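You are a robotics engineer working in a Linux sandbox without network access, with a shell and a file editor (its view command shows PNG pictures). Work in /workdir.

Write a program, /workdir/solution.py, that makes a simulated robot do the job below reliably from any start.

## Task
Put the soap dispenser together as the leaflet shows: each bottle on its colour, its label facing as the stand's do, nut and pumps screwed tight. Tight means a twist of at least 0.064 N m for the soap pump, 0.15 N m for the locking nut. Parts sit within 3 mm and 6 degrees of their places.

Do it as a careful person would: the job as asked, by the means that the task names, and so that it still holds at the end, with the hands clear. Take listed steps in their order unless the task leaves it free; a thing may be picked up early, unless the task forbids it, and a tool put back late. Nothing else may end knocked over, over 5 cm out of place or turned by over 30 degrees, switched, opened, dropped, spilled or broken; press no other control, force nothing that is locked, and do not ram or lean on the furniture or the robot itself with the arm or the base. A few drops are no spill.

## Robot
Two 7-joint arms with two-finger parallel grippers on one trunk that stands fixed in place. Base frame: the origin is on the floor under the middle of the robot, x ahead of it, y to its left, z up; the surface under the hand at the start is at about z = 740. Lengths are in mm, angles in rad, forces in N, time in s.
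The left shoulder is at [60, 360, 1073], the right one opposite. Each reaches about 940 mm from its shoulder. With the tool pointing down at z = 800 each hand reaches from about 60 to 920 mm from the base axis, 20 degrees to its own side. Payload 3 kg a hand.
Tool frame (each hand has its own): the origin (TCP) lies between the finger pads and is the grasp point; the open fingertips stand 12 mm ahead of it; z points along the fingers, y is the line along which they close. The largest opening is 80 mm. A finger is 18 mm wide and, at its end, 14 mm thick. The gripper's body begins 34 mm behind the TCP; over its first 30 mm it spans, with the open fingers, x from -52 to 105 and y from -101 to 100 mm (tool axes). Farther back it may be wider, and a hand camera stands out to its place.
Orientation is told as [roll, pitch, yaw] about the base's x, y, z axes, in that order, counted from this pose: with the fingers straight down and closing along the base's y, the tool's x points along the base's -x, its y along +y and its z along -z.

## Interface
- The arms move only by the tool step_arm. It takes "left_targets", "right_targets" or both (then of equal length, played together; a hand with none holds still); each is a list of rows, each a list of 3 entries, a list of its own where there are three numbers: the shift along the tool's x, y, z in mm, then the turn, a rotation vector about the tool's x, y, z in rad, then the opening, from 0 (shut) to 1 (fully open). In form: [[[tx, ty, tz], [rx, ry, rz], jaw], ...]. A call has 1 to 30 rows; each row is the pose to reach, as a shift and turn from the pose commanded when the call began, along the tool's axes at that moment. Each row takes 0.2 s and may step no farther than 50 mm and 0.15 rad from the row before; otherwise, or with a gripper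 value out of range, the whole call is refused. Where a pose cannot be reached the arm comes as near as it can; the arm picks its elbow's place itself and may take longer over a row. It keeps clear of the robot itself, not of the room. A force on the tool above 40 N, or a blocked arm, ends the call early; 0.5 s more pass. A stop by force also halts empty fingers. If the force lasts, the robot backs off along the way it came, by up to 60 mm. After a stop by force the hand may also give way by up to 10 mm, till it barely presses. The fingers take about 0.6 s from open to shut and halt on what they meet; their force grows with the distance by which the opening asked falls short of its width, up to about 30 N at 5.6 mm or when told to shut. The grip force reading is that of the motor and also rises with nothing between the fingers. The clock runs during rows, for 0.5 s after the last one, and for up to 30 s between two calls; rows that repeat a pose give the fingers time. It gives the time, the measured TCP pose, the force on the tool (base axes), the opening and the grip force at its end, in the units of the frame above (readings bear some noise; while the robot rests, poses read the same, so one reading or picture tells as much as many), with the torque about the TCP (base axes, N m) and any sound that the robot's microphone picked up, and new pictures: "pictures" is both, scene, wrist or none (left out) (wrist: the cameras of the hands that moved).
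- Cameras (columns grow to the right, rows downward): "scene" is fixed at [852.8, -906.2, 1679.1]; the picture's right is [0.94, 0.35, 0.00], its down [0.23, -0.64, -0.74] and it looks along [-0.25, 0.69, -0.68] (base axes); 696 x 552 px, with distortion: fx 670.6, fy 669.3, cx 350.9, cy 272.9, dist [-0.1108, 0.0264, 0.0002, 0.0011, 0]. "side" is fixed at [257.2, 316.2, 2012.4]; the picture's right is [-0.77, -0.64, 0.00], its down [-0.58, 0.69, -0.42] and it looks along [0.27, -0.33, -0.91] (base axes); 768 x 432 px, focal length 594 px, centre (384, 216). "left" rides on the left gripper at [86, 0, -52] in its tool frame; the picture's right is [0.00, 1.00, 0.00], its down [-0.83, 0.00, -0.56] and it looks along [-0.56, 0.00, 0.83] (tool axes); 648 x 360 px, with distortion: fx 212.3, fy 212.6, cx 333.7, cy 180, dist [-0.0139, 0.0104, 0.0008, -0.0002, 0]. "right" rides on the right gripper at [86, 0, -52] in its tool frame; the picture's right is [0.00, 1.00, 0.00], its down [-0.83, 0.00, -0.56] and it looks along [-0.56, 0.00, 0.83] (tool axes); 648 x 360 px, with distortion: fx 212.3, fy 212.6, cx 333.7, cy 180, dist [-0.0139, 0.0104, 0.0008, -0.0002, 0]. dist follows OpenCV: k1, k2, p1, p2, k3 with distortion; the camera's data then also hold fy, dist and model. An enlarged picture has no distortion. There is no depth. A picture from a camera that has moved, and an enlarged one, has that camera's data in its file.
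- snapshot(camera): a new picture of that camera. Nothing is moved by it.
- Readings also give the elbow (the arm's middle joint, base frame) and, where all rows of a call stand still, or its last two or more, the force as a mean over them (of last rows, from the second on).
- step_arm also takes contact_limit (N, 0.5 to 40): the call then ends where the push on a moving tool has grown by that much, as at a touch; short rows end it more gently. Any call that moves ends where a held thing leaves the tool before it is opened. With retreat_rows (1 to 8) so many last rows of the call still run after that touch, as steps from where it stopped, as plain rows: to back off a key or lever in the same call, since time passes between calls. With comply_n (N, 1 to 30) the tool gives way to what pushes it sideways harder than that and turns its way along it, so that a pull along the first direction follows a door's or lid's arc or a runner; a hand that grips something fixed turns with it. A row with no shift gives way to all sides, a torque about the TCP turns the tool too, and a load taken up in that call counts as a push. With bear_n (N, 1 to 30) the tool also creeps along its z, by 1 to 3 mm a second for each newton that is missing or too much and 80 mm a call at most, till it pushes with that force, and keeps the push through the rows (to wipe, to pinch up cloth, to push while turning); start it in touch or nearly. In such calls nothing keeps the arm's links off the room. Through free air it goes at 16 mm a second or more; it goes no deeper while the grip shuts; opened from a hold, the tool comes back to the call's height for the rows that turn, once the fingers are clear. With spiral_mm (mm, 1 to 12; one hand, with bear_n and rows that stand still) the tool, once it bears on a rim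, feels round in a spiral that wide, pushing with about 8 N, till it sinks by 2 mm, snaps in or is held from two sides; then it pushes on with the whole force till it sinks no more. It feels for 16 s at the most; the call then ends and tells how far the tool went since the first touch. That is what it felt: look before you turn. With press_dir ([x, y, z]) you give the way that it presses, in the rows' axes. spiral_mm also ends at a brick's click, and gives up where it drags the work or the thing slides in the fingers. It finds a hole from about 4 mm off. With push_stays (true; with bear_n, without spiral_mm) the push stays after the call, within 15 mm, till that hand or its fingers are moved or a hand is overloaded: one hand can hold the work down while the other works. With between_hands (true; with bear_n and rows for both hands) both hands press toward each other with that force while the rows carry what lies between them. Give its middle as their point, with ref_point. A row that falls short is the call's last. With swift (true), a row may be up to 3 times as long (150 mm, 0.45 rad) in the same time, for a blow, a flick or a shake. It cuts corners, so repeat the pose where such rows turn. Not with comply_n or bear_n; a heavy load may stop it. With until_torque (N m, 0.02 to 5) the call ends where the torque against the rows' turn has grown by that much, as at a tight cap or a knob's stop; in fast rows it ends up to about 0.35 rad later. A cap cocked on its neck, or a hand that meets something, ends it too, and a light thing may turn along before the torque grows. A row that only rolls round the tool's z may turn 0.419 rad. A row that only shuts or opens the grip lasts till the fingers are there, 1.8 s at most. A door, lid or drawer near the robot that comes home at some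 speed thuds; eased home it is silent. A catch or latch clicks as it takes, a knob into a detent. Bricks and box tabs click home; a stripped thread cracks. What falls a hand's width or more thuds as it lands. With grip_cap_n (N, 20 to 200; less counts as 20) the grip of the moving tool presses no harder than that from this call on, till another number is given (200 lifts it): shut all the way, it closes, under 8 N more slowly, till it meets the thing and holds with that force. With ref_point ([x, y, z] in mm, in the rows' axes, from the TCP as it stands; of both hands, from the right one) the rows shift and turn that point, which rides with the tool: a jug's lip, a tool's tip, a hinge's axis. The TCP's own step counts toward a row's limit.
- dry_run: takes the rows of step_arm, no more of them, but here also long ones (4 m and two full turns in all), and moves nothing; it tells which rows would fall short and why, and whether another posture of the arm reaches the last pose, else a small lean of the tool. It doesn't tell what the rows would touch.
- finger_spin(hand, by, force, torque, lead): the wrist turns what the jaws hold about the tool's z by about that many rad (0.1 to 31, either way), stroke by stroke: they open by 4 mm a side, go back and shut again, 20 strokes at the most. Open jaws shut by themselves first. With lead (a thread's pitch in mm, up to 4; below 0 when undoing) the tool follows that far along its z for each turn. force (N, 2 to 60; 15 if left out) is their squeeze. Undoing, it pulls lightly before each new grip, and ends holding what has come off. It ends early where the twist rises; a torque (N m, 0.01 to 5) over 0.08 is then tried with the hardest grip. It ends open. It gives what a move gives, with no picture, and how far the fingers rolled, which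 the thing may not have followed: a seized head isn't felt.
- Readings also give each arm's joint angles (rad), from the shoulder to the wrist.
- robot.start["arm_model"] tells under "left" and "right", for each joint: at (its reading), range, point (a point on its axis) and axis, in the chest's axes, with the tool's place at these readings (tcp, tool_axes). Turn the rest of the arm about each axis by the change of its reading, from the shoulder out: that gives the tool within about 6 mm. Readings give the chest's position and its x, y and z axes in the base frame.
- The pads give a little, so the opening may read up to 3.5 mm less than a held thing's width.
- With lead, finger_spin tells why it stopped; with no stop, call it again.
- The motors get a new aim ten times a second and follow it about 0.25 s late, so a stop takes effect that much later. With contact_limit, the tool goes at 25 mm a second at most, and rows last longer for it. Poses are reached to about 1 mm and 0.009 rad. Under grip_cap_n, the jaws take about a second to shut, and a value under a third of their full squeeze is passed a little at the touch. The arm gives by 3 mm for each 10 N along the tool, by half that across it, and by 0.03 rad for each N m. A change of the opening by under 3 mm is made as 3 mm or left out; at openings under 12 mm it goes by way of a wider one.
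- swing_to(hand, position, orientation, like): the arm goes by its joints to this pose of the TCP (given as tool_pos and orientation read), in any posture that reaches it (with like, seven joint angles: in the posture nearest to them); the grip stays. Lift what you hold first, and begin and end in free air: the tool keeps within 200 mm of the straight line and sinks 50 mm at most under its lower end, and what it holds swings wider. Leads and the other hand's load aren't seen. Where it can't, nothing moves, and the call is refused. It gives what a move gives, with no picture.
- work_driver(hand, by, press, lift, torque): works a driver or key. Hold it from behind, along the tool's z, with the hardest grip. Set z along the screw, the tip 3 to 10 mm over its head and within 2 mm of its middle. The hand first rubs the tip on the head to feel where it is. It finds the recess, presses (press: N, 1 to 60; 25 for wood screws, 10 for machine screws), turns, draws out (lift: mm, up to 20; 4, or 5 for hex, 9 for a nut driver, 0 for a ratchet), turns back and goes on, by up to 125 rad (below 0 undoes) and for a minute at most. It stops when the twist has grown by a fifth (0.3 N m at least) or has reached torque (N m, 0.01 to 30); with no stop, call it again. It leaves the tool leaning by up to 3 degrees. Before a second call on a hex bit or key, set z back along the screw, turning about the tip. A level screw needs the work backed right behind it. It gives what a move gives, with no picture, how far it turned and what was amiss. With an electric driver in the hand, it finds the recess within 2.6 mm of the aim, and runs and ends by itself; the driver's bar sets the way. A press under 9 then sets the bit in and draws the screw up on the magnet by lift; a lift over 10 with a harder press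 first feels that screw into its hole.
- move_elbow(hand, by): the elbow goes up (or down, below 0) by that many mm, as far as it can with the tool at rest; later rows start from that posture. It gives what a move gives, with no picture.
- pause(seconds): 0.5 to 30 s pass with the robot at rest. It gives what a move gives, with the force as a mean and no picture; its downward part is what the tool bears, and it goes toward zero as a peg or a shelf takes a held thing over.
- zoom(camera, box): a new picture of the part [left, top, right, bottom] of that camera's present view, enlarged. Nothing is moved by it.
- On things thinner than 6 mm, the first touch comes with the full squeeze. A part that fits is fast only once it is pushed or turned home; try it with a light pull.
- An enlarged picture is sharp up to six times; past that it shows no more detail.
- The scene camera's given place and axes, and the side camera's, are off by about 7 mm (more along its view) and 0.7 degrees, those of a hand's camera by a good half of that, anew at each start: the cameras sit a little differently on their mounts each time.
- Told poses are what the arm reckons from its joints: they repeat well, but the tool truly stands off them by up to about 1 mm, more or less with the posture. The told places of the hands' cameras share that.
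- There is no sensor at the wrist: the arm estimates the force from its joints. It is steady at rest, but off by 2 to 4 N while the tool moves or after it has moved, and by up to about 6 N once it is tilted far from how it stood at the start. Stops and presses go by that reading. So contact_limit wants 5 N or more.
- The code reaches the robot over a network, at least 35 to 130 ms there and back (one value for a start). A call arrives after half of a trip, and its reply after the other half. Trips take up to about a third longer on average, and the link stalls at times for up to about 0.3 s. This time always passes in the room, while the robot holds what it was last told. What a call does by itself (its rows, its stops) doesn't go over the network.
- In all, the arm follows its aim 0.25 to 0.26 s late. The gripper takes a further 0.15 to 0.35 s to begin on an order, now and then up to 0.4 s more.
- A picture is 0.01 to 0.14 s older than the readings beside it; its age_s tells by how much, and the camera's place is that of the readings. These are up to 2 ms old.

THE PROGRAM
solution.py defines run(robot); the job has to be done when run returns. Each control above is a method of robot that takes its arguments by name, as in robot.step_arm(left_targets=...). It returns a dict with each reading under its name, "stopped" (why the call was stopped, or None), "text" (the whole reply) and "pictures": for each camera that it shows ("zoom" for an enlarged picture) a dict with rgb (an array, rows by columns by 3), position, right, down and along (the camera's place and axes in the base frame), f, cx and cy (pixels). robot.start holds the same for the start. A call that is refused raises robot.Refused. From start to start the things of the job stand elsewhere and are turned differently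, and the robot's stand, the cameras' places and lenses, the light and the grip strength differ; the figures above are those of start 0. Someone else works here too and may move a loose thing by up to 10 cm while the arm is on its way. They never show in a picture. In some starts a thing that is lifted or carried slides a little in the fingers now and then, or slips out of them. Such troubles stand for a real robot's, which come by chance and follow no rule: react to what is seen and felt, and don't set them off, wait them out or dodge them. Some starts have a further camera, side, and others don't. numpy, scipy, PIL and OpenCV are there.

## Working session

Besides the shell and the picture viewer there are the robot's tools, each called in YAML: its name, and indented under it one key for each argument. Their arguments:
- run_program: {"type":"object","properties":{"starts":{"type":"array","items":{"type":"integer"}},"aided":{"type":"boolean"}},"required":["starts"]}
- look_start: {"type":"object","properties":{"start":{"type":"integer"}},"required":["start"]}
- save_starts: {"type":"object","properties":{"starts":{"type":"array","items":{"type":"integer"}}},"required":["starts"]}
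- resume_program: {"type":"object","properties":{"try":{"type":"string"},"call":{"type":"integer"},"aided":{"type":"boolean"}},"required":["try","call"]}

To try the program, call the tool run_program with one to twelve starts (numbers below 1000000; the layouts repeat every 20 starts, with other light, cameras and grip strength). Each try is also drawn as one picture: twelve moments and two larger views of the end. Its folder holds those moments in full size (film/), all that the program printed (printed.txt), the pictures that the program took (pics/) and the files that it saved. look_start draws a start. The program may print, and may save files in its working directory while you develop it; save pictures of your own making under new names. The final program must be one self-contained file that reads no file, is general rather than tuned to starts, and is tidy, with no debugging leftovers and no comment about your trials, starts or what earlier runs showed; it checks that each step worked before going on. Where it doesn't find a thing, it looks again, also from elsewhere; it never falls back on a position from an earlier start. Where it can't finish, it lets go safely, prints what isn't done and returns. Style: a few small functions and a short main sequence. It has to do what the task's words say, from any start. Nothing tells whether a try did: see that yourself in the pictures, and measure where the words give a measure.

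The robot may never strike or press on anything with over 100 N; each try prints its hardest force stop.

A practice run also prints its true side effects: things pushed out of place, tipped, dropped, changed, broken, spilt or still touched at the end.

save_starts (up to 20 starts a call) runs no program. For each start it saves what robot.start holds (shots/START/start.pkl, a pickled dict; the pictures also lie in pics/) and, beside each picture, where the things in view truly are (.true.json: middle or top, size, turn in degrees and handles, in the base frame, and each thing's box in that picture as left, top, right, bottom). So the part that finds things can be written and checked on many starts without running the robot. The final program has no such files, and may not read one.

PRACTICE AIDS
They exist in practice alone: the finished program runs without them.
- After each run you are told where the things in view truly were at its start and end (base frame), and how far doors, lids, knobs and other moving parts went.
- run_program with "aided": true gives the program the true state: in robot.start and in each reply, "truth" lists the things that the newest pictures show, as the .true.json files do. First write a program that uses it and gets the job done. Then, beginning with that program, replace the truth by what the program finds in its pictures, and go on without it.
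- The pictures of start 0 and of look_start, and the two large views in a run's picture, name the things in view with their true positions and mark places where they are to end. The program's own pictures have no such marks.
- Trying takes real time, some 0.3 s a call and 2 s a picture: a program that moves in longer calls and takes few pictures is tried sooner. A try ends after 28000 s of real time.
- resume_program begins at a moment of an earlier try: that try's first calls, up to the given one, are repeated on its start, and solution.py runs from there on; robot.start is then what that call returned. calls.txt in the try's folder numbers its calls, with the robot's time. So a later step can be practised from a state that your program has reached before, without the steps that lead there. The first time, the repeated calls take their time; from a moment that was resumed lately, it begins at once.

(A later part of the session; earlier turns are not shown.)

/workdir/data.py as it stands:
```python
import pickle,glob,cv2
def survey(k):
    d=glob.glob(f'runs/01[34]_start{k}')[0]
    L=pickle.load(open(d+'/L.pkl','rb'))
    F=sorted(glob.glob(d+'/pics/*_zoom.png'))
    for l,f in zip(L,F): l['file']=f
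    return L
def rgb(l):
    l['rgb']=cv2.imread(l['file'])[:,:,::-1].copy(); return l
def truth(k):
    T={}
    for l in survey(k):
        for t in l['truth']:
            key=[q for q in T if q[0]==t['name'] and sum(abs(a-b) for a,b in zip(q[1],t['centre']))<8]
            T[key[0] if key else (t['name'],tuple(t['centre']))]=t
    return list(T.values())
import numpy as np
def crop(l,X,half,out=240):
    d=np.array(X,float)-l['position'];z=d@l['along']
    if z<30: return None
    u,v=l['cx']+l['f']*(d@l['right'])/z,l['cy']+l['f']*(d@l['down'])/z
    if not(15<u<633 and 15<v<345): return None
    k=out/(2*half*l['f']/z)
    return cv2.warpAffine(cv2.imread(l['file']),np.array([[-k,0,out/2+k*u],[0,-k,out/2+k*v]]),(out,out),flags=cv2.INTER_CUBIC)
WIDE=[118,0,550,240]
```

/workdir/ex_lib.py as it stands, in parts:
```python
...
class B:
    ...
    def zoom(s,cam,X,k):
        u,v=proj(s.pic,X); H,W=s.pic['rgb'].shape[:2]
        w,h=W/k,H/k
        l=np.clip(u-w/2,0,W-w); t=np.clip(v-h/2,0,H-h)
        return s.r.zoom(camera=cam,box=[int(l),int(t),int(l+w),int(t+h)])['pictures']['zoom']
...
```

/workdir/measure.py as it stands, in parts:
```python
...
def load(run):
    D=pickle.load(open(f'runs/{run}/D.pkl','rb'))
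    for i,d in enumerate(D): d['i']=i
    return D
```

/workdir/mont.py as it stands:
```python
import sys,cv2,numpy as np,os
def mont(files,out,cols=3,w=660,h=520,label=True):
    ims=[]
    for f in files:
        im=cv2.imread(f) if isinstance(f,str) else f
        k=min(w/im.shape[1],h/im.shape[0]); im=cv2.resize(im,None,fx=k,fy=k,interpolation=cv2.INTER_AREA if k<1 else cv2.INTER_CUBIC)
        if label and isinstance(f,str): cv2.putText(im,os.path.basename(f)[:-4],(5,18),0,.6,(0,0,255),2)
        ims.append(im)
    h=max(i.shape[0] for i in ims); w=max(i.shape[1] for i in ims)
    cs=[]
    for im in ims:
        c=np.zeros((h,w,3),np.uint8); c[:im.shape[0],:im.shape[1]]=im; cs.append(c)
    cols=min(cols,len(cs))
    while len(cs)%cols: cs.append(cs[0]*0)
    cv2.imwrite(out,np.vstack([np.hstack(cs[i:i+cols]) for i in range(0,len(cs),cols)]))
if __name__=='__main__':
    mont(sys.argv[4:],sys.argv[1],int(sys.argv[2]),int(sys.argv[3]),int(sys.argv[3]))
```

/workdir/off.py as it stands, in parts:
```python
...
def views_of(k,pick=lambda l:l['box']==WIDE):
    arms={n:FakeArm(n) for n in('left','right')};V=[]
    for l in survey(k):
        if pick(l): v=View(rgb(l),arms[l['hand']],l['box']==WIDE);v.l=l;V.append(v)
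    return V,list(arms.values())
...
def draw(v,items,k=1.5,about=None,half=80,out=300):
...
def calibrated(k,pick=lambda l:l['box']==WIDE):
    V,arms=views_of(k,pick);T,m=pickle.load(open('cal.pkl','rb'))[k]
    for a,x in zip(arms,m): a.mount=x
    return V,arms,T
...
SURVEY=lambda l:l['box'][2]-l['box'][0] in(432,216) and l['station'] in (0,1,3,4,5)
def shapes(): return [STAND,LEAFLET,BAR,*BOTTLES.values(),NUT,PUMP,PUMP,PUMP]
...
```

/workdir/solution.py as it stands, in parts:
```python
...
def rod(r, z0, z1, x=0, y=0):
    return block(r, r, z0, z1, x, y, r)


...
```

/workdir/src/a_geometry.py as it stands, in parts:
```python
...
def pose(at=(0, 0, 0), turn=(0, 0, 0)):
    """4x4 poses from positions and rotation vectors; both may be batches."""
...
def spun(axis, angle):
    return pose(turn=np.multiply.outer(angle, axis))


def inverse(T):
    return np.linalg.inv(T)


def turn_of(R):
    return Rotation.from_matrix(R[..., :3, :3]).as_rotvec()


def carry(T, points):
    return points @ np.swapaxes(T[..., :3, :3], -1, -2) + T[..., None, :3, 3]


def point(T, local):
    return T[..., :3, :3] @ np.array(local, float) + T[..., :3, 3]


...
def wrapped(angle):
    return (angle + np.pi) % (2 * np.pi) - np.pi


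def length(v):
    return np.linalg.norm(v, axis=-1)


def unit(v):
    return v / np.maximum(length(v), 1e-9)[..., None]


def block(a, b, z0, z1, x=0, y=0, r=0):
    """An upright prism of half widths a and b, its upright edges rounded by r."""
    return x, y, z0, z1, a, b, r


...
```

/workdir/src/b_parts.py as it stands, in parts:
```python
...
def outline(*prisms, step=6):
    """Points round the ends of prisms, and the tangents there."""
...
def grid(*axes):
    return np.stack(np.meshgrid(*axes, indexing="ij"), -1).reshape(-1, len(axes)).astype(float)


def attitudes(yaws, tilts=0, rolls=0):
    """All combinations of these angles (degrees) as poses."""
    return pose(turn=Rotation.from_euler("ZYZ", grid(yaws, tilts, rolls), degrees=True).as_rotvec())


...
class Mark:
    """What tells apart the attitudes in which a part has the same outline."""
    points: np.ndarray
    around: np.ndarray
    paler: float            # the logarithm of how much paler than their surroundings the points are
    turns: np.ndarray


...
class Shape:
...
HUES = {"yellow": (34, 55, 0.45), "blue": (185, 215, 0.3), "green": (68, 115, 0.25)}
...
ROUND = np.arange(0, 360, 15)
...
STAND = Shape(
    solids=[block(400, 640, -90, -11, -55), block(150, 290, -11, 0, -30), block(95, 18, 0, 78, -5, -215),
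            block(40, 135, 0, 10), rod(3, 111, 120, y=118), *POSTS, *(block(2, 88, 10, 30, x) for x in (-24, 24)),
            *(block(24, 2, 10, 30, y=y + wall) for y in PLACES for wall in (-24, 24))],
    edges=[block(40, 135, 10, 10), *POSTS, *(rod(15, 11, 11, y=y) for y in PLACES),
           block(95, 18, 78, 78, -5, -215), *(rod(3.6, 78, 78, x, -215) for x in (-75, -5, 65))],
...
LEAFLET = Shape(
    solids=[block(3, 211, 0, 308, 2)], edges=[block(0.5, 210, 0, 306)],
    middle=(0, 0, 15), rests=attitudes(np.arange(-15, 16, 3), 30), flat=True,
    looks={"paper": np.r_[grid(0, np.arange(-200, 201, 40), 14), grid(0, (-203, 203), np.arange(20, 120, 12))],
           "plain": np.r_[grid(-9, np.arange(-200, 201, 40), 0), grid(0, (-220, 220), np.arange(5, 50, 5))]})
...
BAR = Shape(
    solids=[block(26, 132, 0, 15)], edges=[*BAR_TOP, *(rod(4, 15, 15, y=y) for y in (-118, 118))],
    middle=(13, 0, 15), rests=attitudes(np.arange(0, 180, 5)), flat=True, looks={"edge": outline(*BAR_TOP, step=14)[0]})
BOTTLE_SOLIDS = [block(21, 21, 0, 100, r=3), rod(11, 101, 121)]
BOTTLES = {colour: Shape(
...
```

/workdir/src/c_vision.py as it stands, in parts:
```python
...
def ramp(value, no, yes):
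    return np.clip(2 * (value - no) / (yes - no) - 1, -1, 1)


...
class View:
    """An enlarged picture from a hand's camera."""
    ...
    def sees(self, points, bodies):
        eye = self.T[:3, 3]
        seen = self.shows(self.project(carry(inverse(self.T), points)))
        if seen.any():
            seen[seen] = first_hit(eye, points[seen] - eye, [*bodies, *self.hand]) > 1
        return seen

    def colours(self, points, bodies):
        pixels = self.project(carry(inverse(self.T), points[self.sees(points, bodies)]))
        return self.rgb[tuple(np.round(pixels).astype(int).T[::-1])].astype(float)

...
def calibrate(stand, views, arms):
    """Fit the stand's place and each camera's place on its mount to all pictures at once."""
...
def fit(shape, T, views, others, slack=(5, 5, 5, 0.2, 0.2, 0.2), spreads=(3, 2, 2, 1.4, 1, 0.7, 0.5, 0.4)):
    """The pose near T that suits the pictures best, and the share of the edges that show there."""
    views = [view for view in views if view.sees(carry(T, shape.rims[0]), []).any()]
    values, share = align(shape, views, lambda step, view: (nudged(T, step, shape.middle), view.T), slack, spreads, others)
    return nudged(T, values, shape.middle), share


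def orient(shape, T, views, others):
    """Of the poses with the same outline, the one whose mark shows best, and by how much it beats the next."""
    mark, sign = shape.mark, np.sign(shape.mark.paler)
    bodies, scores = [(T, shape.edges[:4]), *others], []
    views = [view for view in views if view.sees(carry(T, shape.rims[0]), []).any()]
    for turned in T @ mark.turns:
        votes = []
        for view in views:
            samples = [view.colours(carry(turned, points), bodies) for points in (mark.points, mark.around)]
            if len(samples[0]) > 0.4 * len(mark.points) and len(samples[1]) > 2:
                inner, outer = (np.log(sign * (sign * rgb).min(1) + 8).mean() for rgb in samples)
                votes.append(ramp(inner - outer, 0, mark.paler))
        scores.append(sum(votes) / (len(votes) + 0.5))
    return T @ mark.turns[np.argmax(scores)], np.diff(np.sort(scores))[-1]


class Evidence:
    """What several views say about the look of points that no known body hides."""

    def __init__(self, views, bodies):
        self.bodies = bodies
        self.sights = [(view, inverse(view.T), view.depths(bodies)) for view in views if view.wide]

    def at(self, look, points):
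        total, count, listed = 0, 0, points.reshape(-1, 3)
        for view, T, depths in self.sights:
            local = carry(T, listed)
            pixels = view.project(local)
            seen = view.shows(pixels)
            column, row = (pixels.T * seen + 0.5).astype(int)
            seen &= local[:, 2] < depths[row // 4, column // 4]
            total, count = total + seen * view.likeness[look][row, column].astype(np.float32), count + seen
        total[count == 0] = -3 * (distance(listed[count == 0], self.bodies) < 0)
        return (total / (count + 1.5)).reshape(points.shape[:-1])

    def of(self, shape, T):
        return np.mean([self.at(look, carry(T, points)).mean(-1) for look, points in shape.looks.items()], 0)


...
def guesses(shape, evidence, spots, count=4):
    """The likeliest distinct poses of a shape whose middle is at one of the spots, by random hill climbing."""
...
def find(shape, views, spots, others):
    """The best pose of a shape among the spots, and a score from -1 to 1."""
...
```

View /workdir/v/a.png

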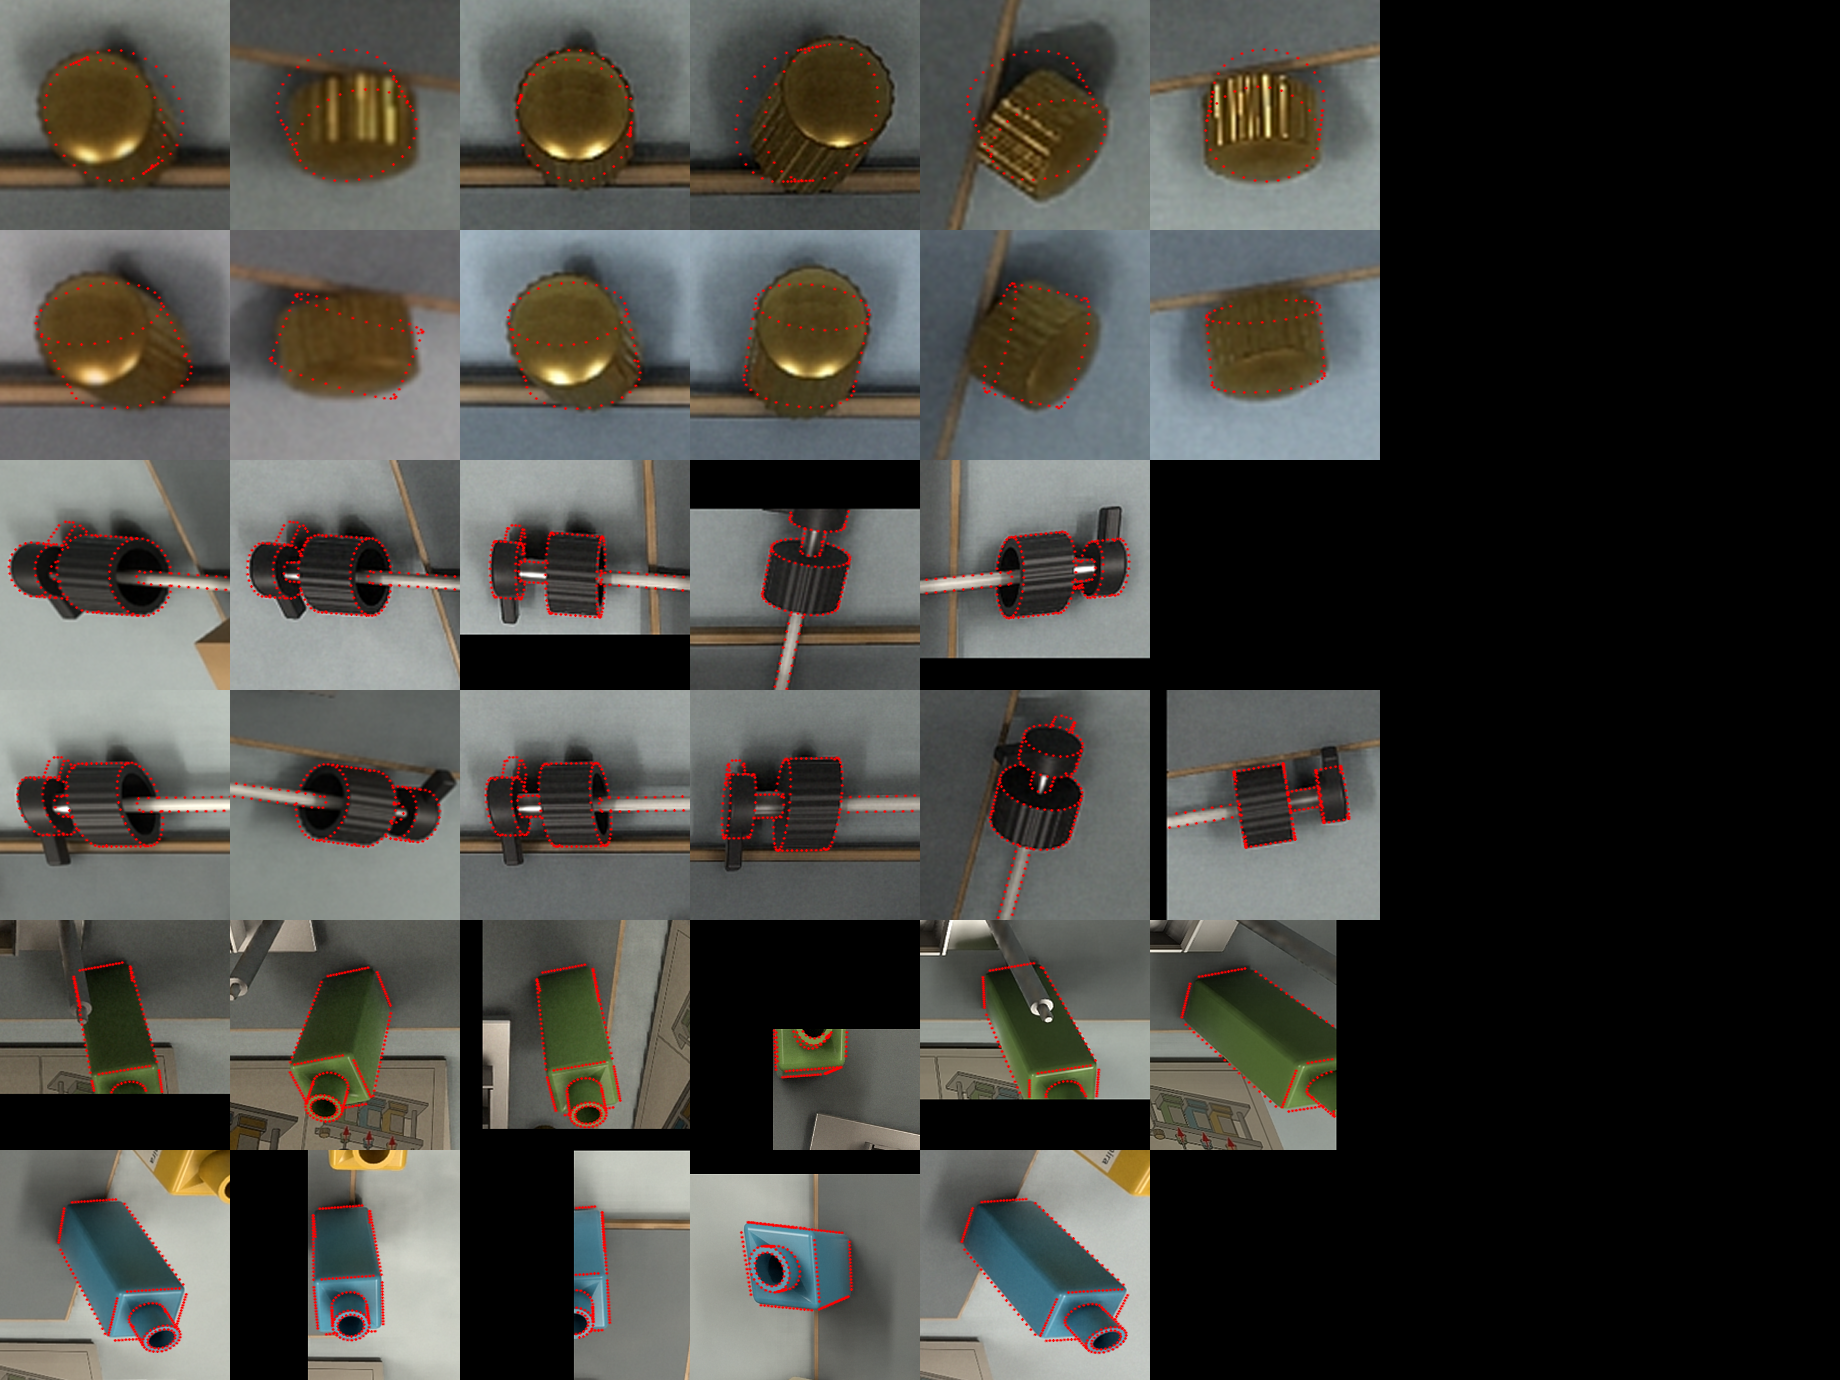

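```bash
cd /workdir && python3 - <<'E'
s=open('src/b_parts.py').read()
s=s[:s.index('BOTTLE_SOLIDS =')]+'''NECK = rod(11, 103, 121)
LABEL = Mark(-X, grid(-21, (-12, -4, 4, 12), np.arange(32, 76, 8)), grid(-21, (-12, -4, 4, 12), (8, 16, 86, 92)), 0.8,
             attitudes(ROUND[::6]))
BOTTLES = {colour: Shape(
    solids=[block(21, 21, 0, 99, r=3), rod(14, 99, 103), NECK], edges=[block(21, 21, 0.5, 98, r=3), NECK, rod(8, 121, 121)],
    middle=(0, 0, 50), rests=attitudes(ROUND, (0, 90)), shading=0.6, mark=LABEL,
    looks={colour: np.r_[grid((-17, 17), (-17, 17), np.arange(5, 96, 15)), grid((-5, 5), (-5, 5), (10, 90, 116))]})
    for colour in HUES}
BORE = Mark(-Z, outline(rod(1.5, 0, 0))[0], outline(rod(5, 0, 0), step=3)[0], -0.25, np.array([pose(), pose(15 * Z, np.pi * X)]))
NUT = Shape(
    solids=[rod(12.2, 0, 15), rod(7, 15, 17)], edges=[rod(12.2, 0, 15)], middle=(0, 0, 7.5), shading=0.15, mark=BORE,
    rests=np.r_[attitudes(0), attitudes(ROUND[::4], 40), attitudes(ROUND[:12:2], 90)],
    looks={"brass": outline(rod(9, 3, 12))[0]})
PUMP_SOLIDS = [rod(2.5, 0, 75), rod(15, 75, 94.3), rod(3.8, 94.3, 106.4), rod(10.4, 106.4, 116), block(6, 3.5, 109, 114, -16)]
PUMP = Shape(
    solids=PUMP_SOLIDS, edges=PUMP_SOLIDS[:-1], middle=(0, 0, 85), rests=attitudes(ROUND, (10, 90)),
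    looks={"dark": outline(rod(12, 78, 92), rod(8, 109, 113), step=9)[0], "streak": grid(0, 0, np.arange(64, 0, -4))})
NOZZLE = Shape(solids=PUMP_SOLIDS, edges=PUMP_SOLIDS[-1:], middle=(0, 0, 111), rests=attitudes(np.arange(0, 360, 6)), looks={})
'''
s=s.replace('''same outline."""
''','''same outline."""
    facing: np.ndarray
''')
open('src/b_parts.py','w').write(s)
s=open('src/c_vision.py').read()
s=s[:s.index('def orient')]+'''def by_mark(shape, T, views, others):
    """Of the poses with the same outline, the one whose mark shows best, and by how much it beats the next."""
    mark, sign, scores = shape.mark, np.sign(shape.mark.paler), []
    for turned in T @ mark.turns:
        total, count = 0, 0.3
        for view in views:
            squarely = unit(point(inverse(turned), view.T[:3, 3]) - mark.points.mean(0)) @ mark.facing
            if squarely > 0.2:
                samples = [view.colours(carry(turned, points), others) for points in (mark.points, mark.around)]
                if len(samples[0]) > 0.4 * len(mark.points) and len(samples[1]) > 2:
                    inner, outer = (np.log(sign * (sign * rgb).min(1) + 8).mean() for rgb in samples)
                    weight = squarely * (0.3 if view.wide else 1)
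                    total, count = total + weight * ramp(inner - outer, 0, mark.paler), count + weight
        scores.append(total / count)
    return T @ mark.turns[np.argmax(scores)], np.diff(np.sort(scores))[-1]


def by_nozzle(T, views, others):
    """A pump's pose, spun to where the edges of its nozzle show best."""
    views = [view for view in views if view.sees(carry(T, outline(rod(18, 111, 111))[0]), others).any()]
    shares = np.array([fit(NOZZLE, turned, views, others, [1e-3] * 6, [0.6])[1] for turned in T @ NOZZLE.rests])
    best = NOZZLE.rests[shares.argmax()]
    offsets = turn_of(inverse(best) @ NOZZLE.rests)[:, 2]
    return T @ best @ spun(Z, np.average(offsets, weights=(abs(offsets) < 0.25) * (shares ** 8 + 1e-12)))


def orient(shape, T, views, others):
    if shape is PUMP:
        return by_nozzle(T, views, others), 1
    return by_mark(shape, T, views, others) if shape.mark else (T, 1)


'''+s[s.index('class Evidence'):]
open('src/c_vision.py','w').write(s)
E
cat > t3.py <<'E'
from off import *
def one(k):
    V,arms=views_of(k,SURVEY);t=time.time();TR=truth(k);out=f'{k} '
    ev=Evidence(V[:1],[]);S=guesses(STAND,ev,grid(np.arange(400,950,4),np.arange(-400,400,4),762),2)[0]
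    S,sh=calibrate(S,[v for v in V if v.wide],arms)
    B=[(S,STAND.solids)];items=[('',STAND,S,0)]
    def spots(z,st=7): return carry(S,grid(np.arange(-430,300,st),np.arange(-560,560,st),z))
    Z3=np.arange(-2,100,9)
    for n,shape,sp in [('leaf',LEAFLET,carry(S,grid(np.arange(130,260,8),np.arange(-200,200,20),2))),('bar',BAR,spots(15,4))]+[(c,s,spots([10,21,39,50],10)) for c,s in BOTTLES.items()]+[('nut',NUT,spots(Z3[:4]))]+[('pump',PUMP,spots(Z3[1:],9))]*3:
        T,sc=find(shape,V,sp,B);B.append((T,shape.solids));items.append((n,shape,T,sc))
    R=[]
    for i,(n,shape,T,sc) in enumerate(items):
        T,sure=orient(shape,T,V,B[:i]+B[i+1:]);R.append(T)
        if i<3: continue
        c=point(T,{'nut':(0,0,8.5),'pump':(-3.5,0,58)}.get(n,(0,0,60.5)))
        tr=min([x for x in TR if n in x['name']],key=lambda x:length(c-x['centre']));TR.remove(tr);e=length(c-tr['centre']);dt=np.degrees(np.arccos(T[2,2]))-tr['tilt']
        dy=np.degrees(wrapped(turn_of(T)[2]-np.radians(tr['yaw']+90)))*(n in HUES and tr['tilt']<9)
        out+=f'|{n[:2]} {e:.0f}'+f' s{sure:.1f}'*(n!='pump')+(f' TILT{dt:.0f}' if abs(dt)>4 else '')+f' YAW{dy:.0f}'*int(abs(dy)>4)+('!!! ' if e>6 else '')
    print(out,round(time.time()-t),flush=True)
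    return R
if __name__=='__main__':
    from multiprocessing import Pool
    K=[int(a) for a in sys.argv[1:]] or range(20)
    R=Pool(2).map(one,K,1)
    if len(K)==20: pickle.dump(R,open('found.pkl','wb'))
E
python3 t3.py
```

```text
0 |ye 1 s0.7|bl 1 s0.1|gr 2 s0.7|nu 1 s0.2|pu 1|pu 1|pu 0 32
1 |ye 2 s0.0 YAW-90|bl 1 s0.0|gr 2 s0.4|nu 1 s0.3|pu 0|pu 0|pu 1 33
2 |ye 2 s1.4|bl 2 s0.5|gr 2 s0.4|nu 1 s0.6 TILT4|pu 1|pu 2|pu 1 34
3 |ye 1 s1.4|bl 1 s0.5|gr 2 s0.8|nu 1 s0.3|pu 1|pu 1|pu 1 35
4 |ye 2 s0.7|bl 2 s0.8|gr 2 s0.6|nu 2 s0.9 TILT4|pu 2|pu 2|pu 2 33
5 |ye 1 s0.3|bl 2 s0.8|gr 2 s0.8|nu 1 s0.3|pu 2|pu 1|pu 1 34
7 |ye 2 s1.1|bl 2 s0.9|gr 2 s0.8|nu 1 s0.7|pu 1|pu 1|pu 1 34
6 |ye 2 s1.2|bl 1 s0.5|gr 2 s0.7|nu 0 s0.8|pu 2|pu 2|pu 1 37
8 |ye 1 s1.4|bl 2 s0.7|gr 1 s1.1|nu 1 s0.6 TILT5|pu 1|pu 1|pu 1 33
9 |ye 1 s0.9|bl 2 s0.5|gr 2 s0.9|nu 1 s0.5|pu 1|pu 2|pu 1 35
10 |ye 2 s0.7|bl 1 s0.4|gr 1 s0.5|nu 0 s0.7|pu 1|pu 2|pu 1 31
11 |ye 3 s1.3|bl 2 s0.5|gr 3 s0.8|nu 1 s0.9|pu 2|pu 1|pu 2 33
12 |ye 1 s0.8|bl 2 s0.4|gr 1 s0.3|nu 1 s0.9|pu 1|pu 1|pu 1 34
13 |ye 1 s0.3|bl 2 s0.7|gr 2 s0.2|nu 0 s0.5|pu 1|pu 1|pu 1 33
14 |ye 2 s0.8|bl 2 s0.6|gr 2 s0.0 YAW-91|nu 2 s0.4|pu 2|pu 1|pu 2 32
15 |ye 2 s0.9|bl 3 s0.6|gr 2 s0.0|nu 1 s0.7|pu 1|pu 1|pu 2 30
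17 |ye 2 s1.3|bl 2 s0.4|gr 2 s0.6|nu 1 s0.4|pu 2|pu 2|pu 1 34
16 |ye 2 s0.7|bl 2 s0.6|gr 2 s0.4|nu 1 s0.8|pu 2|pu 2|pu 1 35
18 |ye 2 s1.2|bl 2 s0.7|gr 3 s0.7|nu 2 s0.2|pu 1|pu 2|pu 1 35
19 |ye 1 s0.9|bl 1 s1.3|gr 2 s1.1|nu 512 s0.9 TILT-41!!! |pu 2|pu 2|pu 2 35
```

```bash
cd /workdir && cat > t7.py <<'E'
from off import *
from collections import defaultdict
F=pickle.load(open('found.pkl','rb'));D=defaultdict(list)
for k in range(20):
    TR=truth(k)
    for n,T in zip(['','','bar',*HUES,'nut']+['pump']*3,F[k]):
        if not n: continue
        c=point(T,{'bar':(0,0,7.5),'nut':(0,0,8.5),'pump':(-3.5,0,58)}.get(n,(0,0,60.5)))
        tr=min([x for x in TR if n in x['name'].replace('board','')],key=lambda x:length(c-x['centre']))
        if length(c-tr['centre'])<9: D[('bottle' if n in HUES else n,tr['tilt']>45)].append(np.r_[c-tr['centre'],(c-tr['centre'])@T[:3,2],np.degrees(np.arccos(T[2,2]))-tr['tilt']])
for n,d in D.items(): print(n,len(d),np.mean(d,0),np.std(d,0))
print(F[19][6][:3,3]-F[19][0][:3,3])
# close-ups
C=pickle.load(open('runs/004_start18/D.pkl','rb'));V,arms,S=calibrated(18);A={a.name:a for a in arms}
CV=[View(d,A[d['hand']],False) for d in C];B=[(S,STAND.solids)]
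ims=[]
for i,vs,h in((4,(24,25),70),(6,(10,11),22),(7,(14,16),50),(8,(15,17),50)):
    sh=shapes()[i];T=F[18][i];T2,s=fit(sh,T,CV,B);print(i,point(T2,sh.middle)-point(T,sh.middle),s)
    for j in vs:
        a=draw(CV[j],[(sh,T2)]+[(NOZZLE,T2)]*(sh is PUMP),about=point(T2,sh.middle)+20*Z*(i==4),half=h,out=480)
        if a is not None: ims.append(a)
mont(ims,'v/a.png',4,480,480)
E
python3 t7.py
```

```text
('bar', False) 20 [0.04 0.04 0.92 0.92 0.17] [0.46 0.38 0.2  0.2  0.06]
('bottle', False) 48 [0.25 0.42 1.68 1.67 0.31] [0.46 0.44 0.43 0.43 0.16]
('bottle', True) 12 [0.12 0.51 0.37 0.92 0.54] [0.8  0.92 0.64 0.71 0.48]
('nut', False) 18 [ 0.24 -0.13 -0.03 -0.05  2.38] [0.63 0.56 0.62 0.62 1.24]
('pump', True) 55 [ 0.12 -0.09  0.84 -0.06  0.24] [0.77 0.61 0.5  0.74 0.47]
('pump', False) 5 [0.17 0.3  0.6  0.57 0.23] [0.54 0.58 0.27 0.25 0.32]
('nut', True) 1 [-0.04 -0.3   0.89  0.06  0.57] [0. 0. 0. 0. 0.]
[-240.76  169.45   32.08]
4 [-0.23  0.1   0.75] 0.5381826945917709
6 [0.61 0.03 0.81] 0.6919361697092317
7 [ 0.45 -0.35  0.55] 0.6809836686387358
8 [ 0.42 -0.17 -0.15] 0.6872237302402491
```

View /workdir/v/a.png

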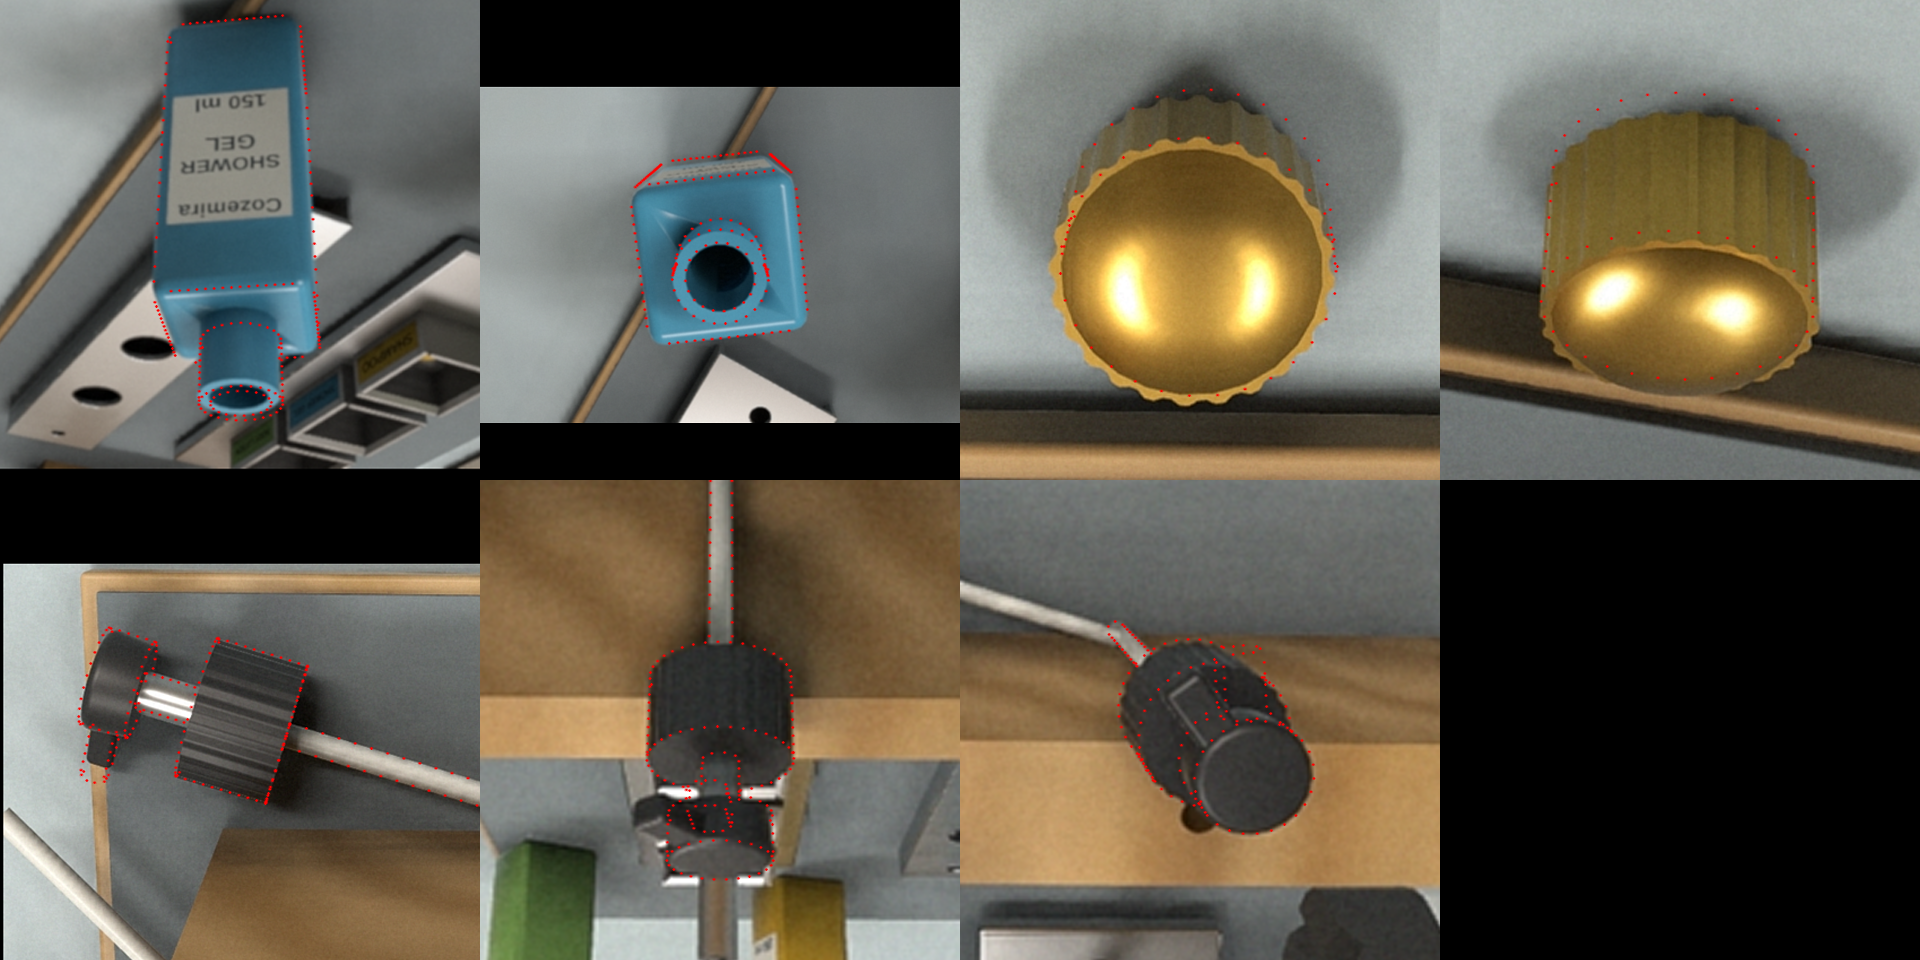

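```bash
cd /workdir
sed -i 's/block(400, 640, -90, -11, -55), block(150, 290, -11, 0, -30)/block(400, 640, -90, -10.6, -55), block(150, 290, -11, 0, -30)/' src/b_parts.py
ls runs/010_start9/film | head -20; python3 - <<'E'
import cv2,glob
from mont import mont
import pickle
F=sorted(glob.glob('runs/00[1-3]*/pics/*zoom.png'));print(len(F),F[:40:3])
s=pickle.load(open('shots/0/start.pkl','rb'));print(s['arm_model']['left'],s['chest position'])
for k in range(0,20,3):
    s=pickle.load(open(f'shots/{k}/start.pkl','rb'));print(s['chest position'],s['left_tool_pos'],s['right_tool_pos'],s['pictures']['left']['f'],s['pictures']['left']['cx'],s['pictures']['left']['rgb'].shape)
mont(F[:12],'v/a.png',6,320,300)
E
```

```text
00_0s.png
01_5s.png
02_5s.png
03_11s.png
04_18s.png
05_24s.png
06_24s.png
07_34s.png
08_40s.png
09_48s.png
10_48s.png
11_48s.png
19 ['runs/002_start7/pics/002_zoom.png', 'runs/002_start7/pics/005_zoom.png', 'runs/002_start7/pics/008_zoom.png', 'runs/003_start0/pics/005_zoom.png', 'runs/003_start0/pics/008_zoom.png', 'runs/003_start0/pics/014_zoom.png', 'runs/003_start0/pics/017_zoom.png']
{'at': [0.29234, -0.01606, 0.10821, 2.17939, 0.00227, 0.97738, 0.39933], 'range': [[-2.86234, 2.86234], [-1.72788, 1.72788], [-2.86234, 2.86234], [0.10472, 3.03687], [-2.86234, 2.86234], [-0.57596, 3.12414], [-3.64774, 2.07694]], 'point': [[60.0, 360.0, 0.0], [60.0, 360.0, 0.0], [55.2, 361.5, 316.0], [131.1, 329.3, 317.3], [467.0, 187.4, 171.2], [467.0, 187.4, 171.2], [548.1, 153.2, 64.2]], 'axis': [[0.0, 0.0, -1.0], [0.2881, 0.9576, 0.0], [0.0153, -0.0046, -0.9999], [0.3898, 0.9209, 0.0017], [-0.7642, 0.3224, 0.5586], [0.3887, 0.9214, -0.0002], [-0.0006, 0.0004, 1.0]], 'slides': [False, False, False, False, False, False, False], 'tcp': [548.2, 153.1, -35.8], 'tool_axes': [[-1.0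, -0.0001, -0.0006], [-0.0001, 1.0, -0.0004], [0.0006, -0.0004, -1.0]]} [0.1, -0.0, 1073.0]
[0.1, -0.0, 1073.0] [548.3, 153.0, 1037.5] [554.4, -327.8, 1049.5] 212.3 333.7 (360, 648, 3)
[0.0, -0.0, 1073.1] [463.3, 229.7, 1076.8] [551.1, -295.6, 1062.3] 212.3 333.7 (360, 648, 3)
[0.0, -0.0, 1073.0] [565.7, 196.2, 1068.0] [632.5, -240.3, 1008.8] 212.3 333.7 (360, 648, 3)
[0.0, 0.0, 1072.9] [465.3, 316.1, 1045.4] [514.0, -191.9, 1016.7] 212.3 333.7 (360, 648, 3)
[0.1, -0.0, 1072.9] [580.2, 153.5, 1022.3] [483.0, -202.4, 1033.0] 212.3 333.7 (360, 648, 3)
[-0.0, -0.0, 1073.0] [592.2, 307.3, 1070.9] [573.6, -308.0, 1028.2] 212.3 333.7 (360, 648, 3)
[-0.0, -0.1, 1073.0] [603.1, 270.2, 1061.4] [548.7, -209.8, 1081.7] 212.3 333.7 (360, 648, 3)
```

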